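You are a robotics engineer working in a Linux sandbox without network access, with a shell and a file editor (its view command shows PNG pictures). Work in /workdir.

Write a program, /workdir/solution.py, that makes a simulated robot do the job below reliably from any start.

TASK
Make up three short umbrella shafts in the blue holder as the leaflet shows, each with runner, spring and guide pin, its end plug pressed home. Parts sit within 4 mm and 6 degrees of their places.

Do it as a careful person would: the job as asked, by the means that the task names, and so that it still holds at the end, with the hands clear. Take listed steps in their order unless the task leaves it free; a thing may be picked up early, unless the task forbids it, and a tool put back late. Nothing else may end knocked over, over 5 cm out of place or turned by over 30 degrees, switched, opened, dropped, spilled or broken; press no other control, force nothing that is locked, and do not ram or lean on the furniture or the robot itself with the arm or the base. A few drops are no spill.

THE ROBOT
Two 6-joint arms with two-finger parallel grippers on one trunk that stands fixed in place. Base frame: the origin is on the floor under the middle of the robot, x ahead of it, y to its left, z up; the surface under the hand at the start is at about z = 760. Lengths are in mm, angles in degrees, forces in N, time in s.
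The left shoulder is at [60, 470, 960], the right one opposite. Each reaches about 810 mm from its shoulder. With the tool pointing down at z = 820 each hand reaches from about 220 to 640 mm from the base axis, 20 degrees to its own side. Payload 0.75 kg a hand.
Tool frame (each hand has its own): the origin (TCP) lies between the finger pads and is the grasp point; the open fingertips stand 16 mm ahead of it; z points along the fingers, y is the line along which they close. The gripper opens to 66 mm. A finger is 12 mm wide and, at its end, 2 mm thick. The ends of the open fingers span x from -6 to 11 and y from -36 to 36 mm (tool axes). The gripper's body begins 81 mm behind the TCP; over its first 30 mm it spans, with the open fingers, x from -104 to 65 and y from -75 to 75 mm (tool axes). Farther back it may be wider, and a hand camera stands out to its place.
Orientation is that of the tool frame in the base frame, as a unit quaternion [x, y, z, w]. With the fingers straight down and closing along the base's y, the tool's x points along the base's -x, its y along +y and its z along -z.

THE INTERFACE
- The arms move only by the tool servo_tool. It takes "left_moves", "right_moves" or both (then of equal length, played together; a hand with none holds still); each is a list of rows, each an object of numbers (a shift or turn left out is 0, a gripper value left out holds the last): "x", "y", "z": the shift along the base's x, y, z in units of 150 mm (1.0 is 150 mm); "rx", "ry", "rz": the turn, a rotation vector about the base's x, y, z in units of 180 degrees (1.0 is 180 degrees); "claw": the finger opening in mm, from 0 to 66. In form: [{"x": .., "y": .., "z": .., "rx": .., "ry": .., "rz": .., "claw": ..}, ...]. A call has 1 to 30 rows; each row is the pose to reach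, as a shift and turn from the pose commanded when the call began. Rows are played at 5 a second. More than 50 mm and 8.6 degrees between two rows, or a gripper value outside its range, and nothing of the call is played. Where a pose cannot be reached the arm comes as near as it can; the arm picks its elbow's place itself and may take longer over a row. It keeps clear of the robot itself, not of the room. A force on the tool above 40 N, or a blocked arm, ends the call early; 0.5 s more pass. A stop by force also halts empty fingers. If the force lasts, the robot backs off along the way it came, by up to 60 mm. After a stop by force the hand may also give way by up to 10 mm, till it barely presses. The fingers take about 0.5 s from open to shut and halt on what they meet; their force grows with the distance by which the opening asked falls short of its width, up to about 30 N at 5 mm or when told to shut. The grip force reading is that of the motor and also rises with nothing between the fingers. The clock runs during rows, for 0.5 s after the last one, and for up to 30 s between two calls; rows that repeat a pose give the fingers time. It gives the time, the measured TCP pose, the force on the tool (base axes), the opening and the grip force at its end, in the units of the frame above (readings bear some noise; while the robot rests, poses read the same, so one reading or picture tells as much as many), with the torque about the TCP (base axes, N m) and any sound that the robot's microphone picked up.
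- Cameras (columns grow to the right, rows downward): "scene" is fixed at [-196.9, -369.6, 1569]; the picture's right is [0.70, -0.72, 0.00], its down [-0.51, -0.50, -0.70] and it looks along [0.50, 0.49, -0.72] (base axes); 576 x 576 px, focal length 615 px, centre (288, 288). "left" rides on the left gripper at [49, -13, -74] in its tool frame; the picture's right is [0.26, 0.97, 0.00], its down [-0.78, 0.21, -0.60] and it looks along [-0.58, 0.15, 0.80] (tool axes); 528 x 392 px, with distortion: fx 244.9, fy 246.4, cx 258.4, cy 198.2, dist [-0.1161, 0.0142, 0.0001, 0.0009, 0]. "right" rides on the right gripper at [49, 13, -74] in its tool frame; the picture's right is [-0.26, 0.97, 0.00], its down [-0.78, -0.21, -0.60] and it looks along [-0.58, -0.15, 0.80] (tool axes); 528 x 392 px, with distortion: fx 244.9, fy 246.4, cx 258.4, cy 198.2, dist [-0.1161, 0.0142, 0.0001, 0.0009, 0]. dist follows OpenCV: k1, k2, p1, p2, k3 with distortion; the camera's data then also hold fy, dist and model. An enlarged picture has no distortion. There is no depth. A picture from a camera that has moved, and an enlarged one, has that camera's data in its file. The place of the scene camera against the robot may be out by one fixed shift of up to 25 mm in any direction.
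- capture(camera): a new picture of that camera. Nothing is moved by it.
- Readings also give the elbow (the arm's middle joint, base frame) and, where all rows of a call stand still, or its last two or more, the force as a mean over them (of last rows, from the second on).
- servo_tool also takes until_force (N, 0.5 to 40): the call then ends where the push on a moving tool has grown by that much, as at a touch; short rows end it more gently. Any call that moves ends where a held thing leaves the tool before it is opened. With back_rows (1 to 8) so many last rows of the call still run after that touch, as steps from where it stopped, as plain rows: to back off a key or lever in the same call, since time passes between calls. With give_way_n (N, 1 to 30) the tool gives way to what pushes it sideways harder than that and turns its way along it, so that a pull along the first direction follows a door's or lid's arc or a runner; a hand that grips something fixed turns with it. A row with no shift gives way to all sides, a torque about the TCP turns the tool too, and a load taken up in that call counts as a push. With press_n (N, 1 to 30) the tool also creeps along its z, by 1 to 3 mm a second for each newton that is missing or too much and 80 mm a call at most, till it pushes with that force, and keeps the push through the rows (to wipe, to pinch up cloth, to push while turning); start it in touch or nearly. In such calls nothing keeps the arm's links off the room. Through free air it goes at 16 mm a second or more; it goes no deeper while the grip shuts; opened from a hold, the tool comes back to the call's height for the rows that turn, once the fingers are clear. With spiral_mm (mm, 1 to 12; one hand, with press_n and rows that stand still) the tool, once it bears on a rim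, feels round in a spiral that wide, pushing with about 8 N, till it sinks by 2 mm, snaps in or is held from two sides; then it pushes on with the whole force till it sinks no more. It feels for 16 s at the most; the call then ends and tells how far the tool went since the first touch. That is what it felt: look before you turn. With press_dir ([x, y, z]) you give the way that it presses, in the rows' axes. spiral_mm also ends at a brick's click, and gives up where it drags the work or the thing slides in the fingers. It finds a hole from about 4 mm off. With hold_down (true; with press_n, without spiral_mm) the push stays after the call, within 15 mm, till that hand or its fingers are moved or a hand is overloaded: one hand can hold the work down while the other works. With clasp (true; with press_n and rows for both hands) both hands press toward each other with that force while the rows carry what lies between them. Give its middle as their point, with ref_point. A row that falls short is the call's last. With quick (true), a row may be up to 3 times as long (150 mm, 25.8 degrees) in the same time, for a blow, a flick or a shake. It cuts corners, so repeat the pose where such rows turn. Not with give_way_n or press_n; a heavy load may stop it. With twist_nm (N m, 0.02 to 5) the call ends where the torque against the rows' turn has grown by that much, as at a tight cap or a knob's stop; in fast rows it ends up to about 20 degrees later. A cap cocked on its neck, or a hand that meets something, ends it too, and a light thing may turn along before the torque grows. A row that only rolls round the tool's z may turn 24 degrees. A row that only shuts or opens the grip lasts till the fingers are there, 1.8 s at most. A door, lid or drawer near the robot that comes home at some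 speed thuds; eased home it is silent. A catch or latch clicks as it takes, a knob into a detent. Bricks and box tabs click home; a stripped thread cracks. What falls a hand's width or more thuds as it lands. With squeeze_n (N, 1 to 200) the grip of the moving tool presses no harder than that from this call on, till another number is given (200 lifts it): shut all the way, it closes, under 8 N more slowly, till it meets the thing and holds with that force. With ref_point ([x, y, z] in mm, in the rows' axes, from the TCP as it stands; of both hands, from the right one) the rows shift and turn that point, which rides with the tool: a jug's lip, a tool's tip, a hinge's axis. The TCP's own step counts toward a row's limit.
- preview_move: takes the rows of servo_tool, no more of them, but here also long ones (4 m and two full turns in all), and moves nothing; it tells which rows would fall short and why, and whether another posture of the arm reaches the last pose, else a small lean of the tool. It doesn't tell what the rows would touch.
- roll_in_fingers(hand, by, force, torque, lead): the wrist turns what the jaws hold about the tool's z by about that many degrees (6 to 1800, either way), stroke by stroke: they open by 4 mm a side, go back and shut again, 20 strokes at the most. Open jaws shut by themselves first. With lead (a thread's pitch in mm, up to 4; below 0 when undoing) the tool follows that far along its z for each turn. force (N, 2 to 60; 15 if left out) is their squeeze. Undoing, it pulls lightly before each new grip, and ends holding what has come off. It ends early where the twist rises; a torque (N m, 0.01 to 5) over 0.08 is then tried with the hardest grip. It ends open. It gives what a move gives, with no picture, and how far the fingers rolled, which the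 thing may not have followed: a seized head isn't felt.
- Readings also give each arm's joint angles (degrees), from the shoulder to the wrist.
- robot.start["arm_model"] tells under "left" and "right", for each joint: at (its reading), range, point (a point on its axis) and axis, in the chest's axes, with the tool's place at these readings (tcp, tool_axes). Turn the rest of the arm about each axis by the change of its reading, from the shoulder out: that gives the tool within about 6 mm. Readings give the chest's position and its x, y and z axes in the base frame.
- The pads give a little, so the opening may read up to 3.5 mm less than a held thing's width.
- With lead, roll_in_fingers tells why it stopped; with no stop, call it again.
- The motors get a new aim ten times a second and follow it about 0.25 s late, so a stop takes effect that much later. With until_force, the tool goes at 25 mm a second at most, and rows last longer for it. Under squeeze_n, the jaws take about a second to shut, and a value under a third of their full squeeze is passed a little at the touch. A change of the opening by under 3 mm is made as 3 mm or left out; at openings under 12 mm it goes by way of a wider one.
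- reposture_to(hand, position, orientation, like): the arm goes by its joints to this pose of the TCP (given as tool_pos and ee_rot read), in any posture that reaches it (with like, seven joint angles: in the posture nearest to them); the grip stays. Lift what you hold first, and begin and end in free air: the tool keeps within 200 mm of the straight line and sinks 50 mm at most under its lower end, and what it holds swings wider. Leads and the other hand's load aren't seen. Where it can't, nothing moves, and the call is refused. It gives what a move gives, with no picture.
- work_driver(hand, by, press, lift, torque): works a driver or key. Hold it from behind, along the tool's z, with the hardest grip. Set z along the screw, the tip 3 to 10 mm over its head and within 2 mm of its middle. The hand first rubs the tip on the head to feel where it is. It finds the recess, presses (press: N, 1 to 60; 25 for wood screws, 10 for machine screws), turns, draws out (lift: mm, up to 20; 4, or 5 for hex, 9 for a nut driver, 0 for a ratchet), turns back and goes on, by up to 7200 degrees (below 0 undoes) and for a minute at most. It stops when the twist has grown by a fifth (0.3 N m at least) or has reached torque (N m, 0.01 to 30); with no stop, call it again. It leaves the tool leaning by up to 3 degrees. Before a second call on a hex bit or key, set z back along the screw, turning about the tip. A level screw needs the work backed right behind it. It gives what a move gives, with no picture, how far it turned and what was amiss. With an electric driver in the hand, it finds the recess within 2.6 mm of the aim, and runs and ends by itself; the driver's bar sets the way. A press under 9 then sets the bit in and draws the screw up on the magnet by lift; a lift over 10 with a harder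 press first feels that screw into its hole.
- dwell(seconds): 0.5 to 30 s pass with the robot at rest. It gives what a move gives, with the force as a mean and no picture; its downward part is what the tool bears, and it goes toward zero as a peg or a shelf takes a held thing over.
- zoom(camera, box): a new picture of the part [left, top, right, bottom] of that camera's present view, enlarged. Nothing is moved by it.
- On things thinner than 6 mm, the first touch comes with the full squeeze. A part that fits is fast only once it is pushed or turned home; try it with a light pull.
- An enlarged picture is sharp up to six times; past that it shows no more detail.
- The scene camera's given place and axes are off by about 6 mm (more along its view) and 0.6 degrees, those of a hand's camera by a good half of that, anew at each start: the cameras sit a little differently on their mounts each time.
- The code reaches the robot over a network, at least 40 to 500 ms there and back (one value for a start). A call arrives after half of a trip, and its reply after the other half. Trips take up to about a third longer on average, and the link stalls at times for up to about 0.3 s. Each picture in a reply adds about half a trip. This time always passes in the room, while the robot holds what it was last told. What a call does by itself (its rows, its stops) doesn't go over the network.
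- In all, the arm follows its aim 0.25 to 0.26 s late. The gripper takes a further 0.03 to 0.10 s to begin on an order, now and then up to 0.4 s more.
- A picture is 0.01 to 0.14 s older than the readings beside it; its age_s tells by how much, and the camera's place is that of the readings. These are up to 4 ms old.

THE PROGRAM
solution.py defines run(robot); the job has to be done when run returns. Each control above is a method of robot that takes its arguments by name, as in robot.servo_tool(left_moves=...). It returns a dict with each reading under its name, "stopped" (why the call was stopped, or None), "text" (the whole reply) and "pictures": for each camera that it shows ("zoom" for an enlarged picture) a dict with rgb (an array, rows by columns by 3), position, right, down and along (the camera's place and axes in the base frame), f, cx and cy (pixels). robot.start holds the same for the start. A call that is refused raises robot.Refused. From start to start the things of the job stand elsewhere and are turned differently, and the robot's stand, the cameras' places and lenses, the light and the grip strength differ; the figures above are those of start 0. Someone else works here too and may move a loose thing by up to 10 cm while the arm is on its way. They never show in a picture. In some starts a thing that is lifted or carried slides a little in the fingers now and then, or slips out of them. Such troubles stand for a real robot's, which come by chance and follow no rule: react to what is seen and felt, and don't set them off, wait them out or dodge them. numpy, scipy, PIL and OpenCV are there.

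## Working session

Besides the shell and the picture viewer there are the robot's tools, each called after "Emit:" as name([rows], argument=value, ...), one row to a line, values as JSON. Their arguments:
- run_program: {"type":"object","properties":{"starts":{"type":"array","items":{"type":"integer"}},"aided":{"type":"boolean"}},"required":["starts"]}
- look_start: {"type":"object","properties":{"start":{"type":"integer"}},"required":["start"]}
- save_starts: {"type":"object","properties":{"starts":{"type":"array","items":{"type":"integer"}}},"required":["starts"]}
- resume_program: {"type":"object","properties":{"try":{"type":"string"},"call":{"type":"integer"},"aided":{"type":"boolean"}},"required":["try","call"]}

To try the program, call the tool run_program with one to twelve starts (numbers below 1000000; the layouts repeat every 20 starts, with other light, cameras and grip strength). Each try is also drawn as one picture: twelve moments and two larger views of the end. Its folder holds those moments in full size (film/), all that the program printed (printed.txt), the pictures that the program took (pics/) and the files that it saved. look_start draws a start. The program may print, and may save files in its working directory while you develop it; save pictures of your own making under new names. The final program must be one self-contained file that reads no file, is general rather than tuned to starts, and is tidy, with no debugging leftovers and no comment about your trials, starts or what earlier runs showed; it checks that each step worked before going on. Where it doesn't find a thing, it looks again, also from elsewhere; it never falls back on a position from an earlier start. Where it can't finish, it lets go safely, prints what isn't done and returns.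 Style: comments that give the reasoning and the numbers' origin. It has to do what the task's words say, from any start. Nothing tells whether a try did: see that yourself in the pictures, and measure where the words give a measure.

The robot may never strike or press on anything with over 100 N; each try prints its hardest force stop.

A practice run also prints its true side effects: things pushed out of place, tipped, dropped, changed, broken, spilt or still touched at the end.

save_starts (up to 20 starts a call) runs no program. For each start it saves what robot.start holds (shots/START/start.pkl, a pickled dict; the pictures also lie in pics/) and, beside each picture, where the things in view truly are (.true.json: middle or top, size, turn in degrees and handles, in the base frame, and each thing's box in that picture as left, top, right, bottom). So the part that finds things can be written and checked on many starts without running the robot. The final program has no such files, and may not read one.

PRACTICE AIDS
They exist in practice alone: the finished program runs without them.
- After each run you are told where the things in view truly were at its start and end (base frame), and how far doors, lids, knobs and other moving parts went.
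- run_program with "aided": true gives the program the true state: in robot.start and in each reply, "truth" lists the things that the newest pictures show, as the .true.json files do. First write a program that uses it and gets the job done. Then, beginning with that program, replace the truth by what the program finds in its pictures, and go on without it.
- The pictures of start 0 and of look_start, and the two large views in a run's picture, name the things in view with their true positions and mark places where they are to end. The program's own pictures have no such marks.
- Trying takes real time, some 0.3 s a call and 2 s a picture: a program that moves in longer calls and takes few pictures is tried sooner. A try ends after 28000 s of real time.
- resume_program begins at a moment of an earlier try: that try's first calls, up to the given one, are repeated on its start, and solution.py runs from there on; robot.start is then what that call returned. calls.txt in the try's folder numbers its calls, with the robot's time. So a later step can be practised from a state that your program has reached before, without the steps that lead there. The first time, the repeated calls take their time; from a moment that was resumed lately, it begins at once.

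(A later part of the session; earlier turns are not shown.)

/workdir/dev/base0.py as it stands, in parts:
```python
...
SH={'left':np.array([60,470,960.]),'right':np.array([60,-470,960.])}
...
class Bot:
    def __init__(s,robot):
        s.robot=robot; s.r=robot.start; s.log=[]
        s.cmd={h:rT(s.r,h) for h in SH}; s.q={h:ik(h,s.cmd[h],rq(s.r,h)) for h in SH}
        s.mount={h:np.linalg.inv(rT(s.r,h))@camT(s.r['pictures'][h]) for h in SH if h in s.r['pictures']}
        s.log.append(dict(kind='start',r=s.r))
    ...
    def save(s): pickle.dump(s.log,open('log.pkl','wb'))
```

View /tmp/a.png

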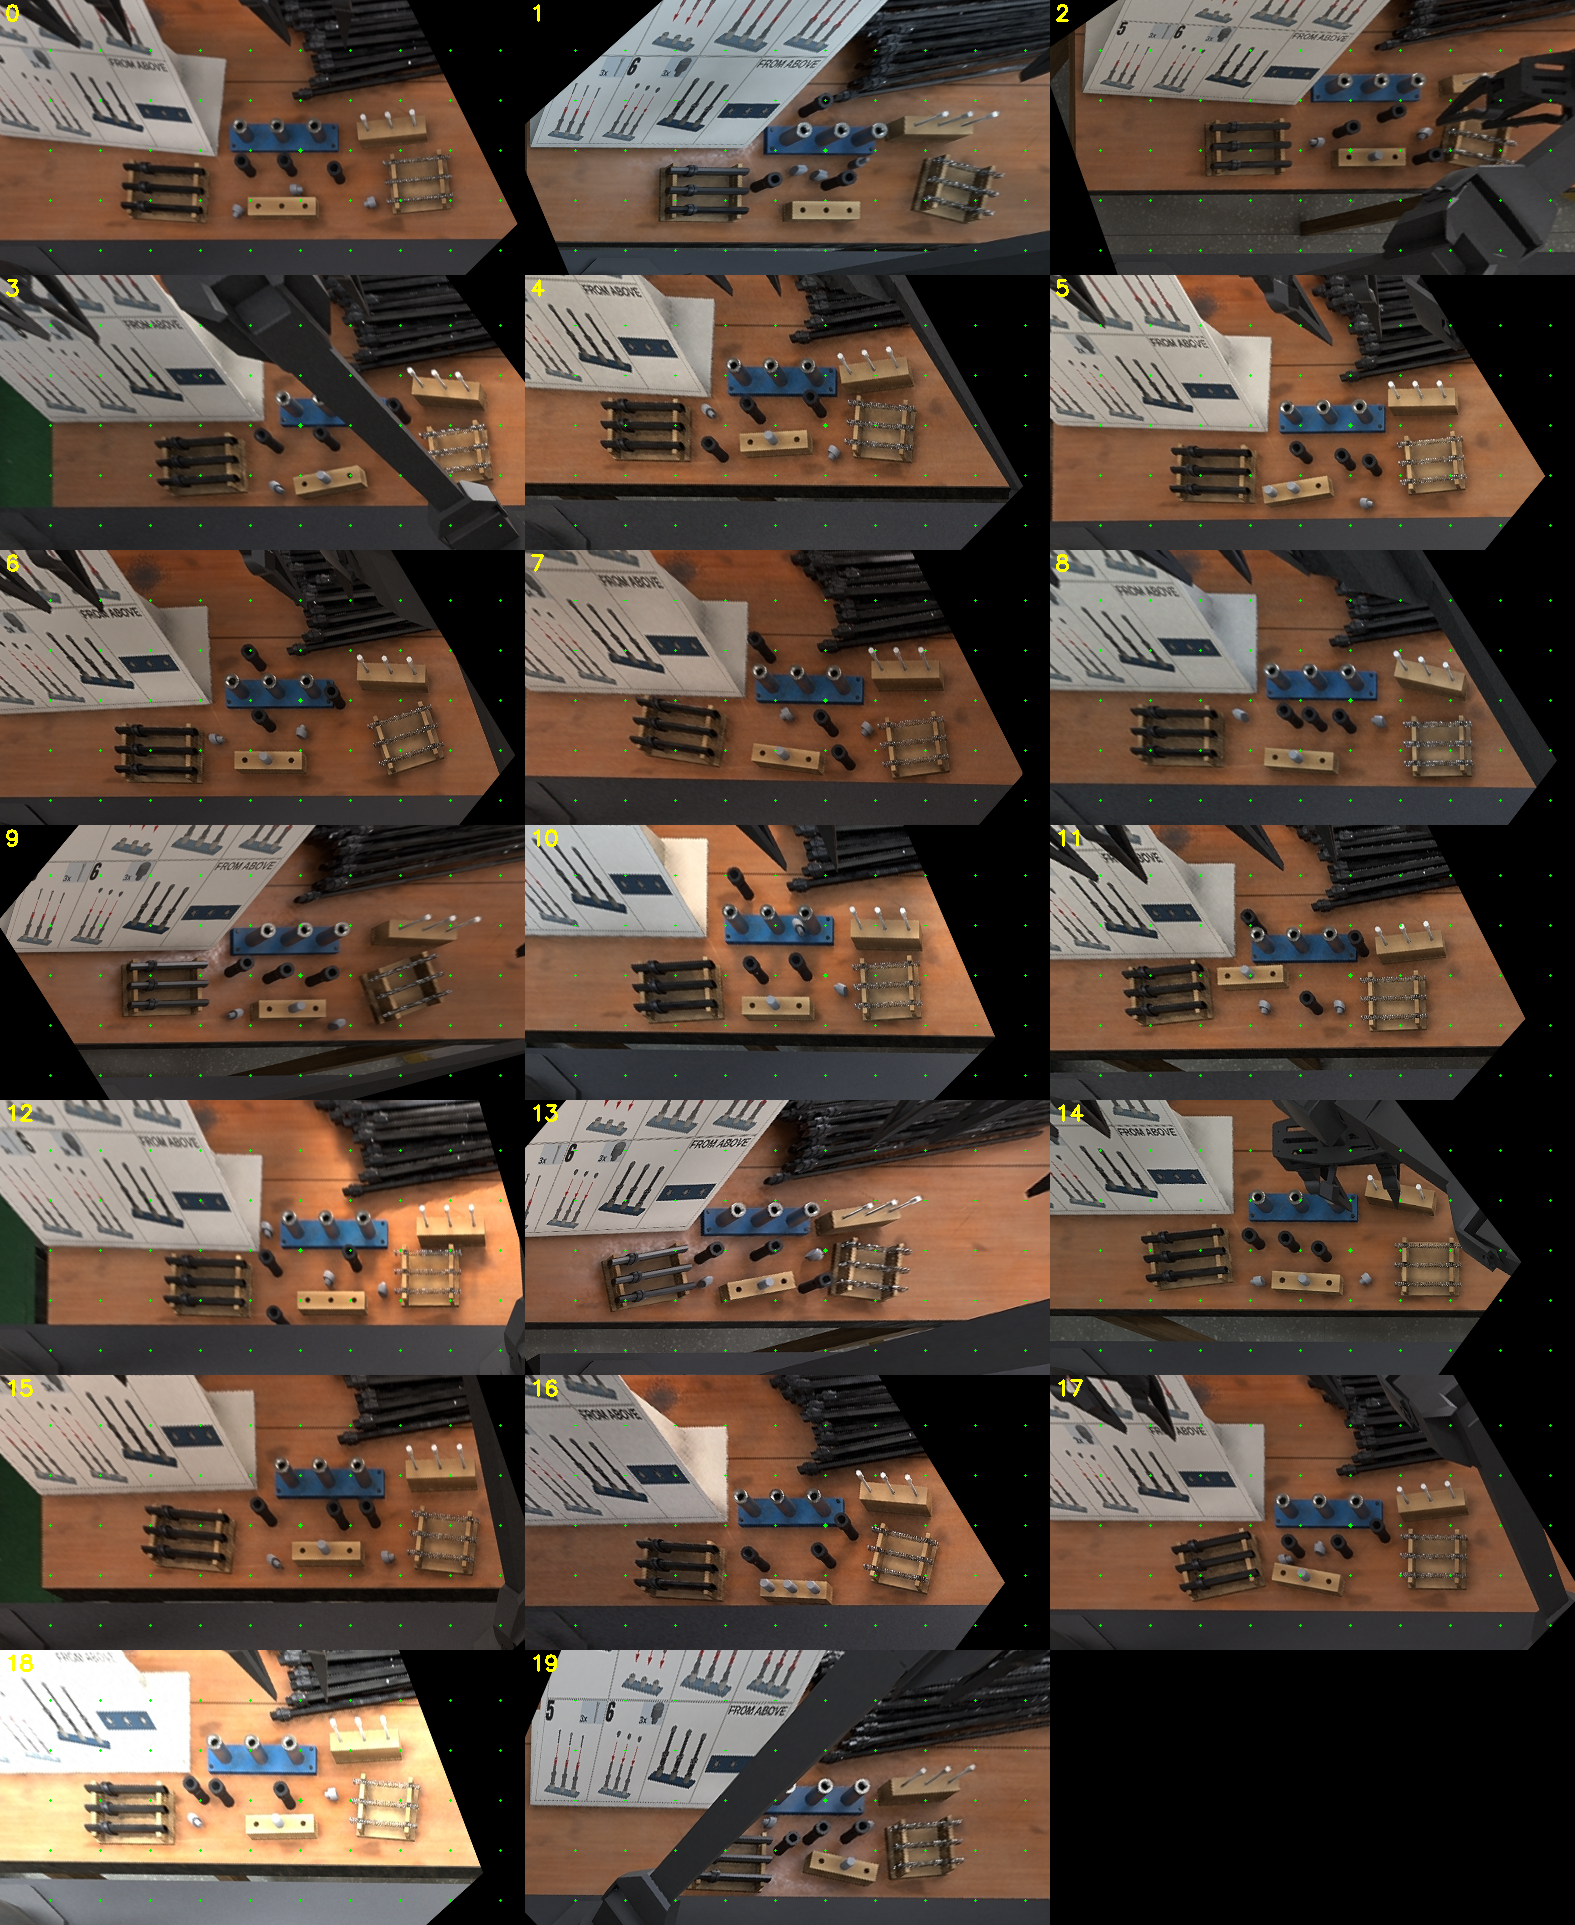

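```bash
cd /workdir/dev; cat > a5.py <<'E'
from fit0 import *
out=[]
for i in range(20):
    d=pickle.load(open(f'../shots/{i}/start.pkl','rb'))
    for h in SH:
        o=d['pictures'][h]['rgb'][:170,60:460].copy(); cv2.putText(o,str(i),(5,20),0,.7,(255,255,0),2); out.append(o)
Image.fromarray(np.vstack([np.hstack(out[k:k+4]) for k in range(0,40,4)])).save('/tmp/a.png')
E
python3 a5.py
```

```text
(no output)
```

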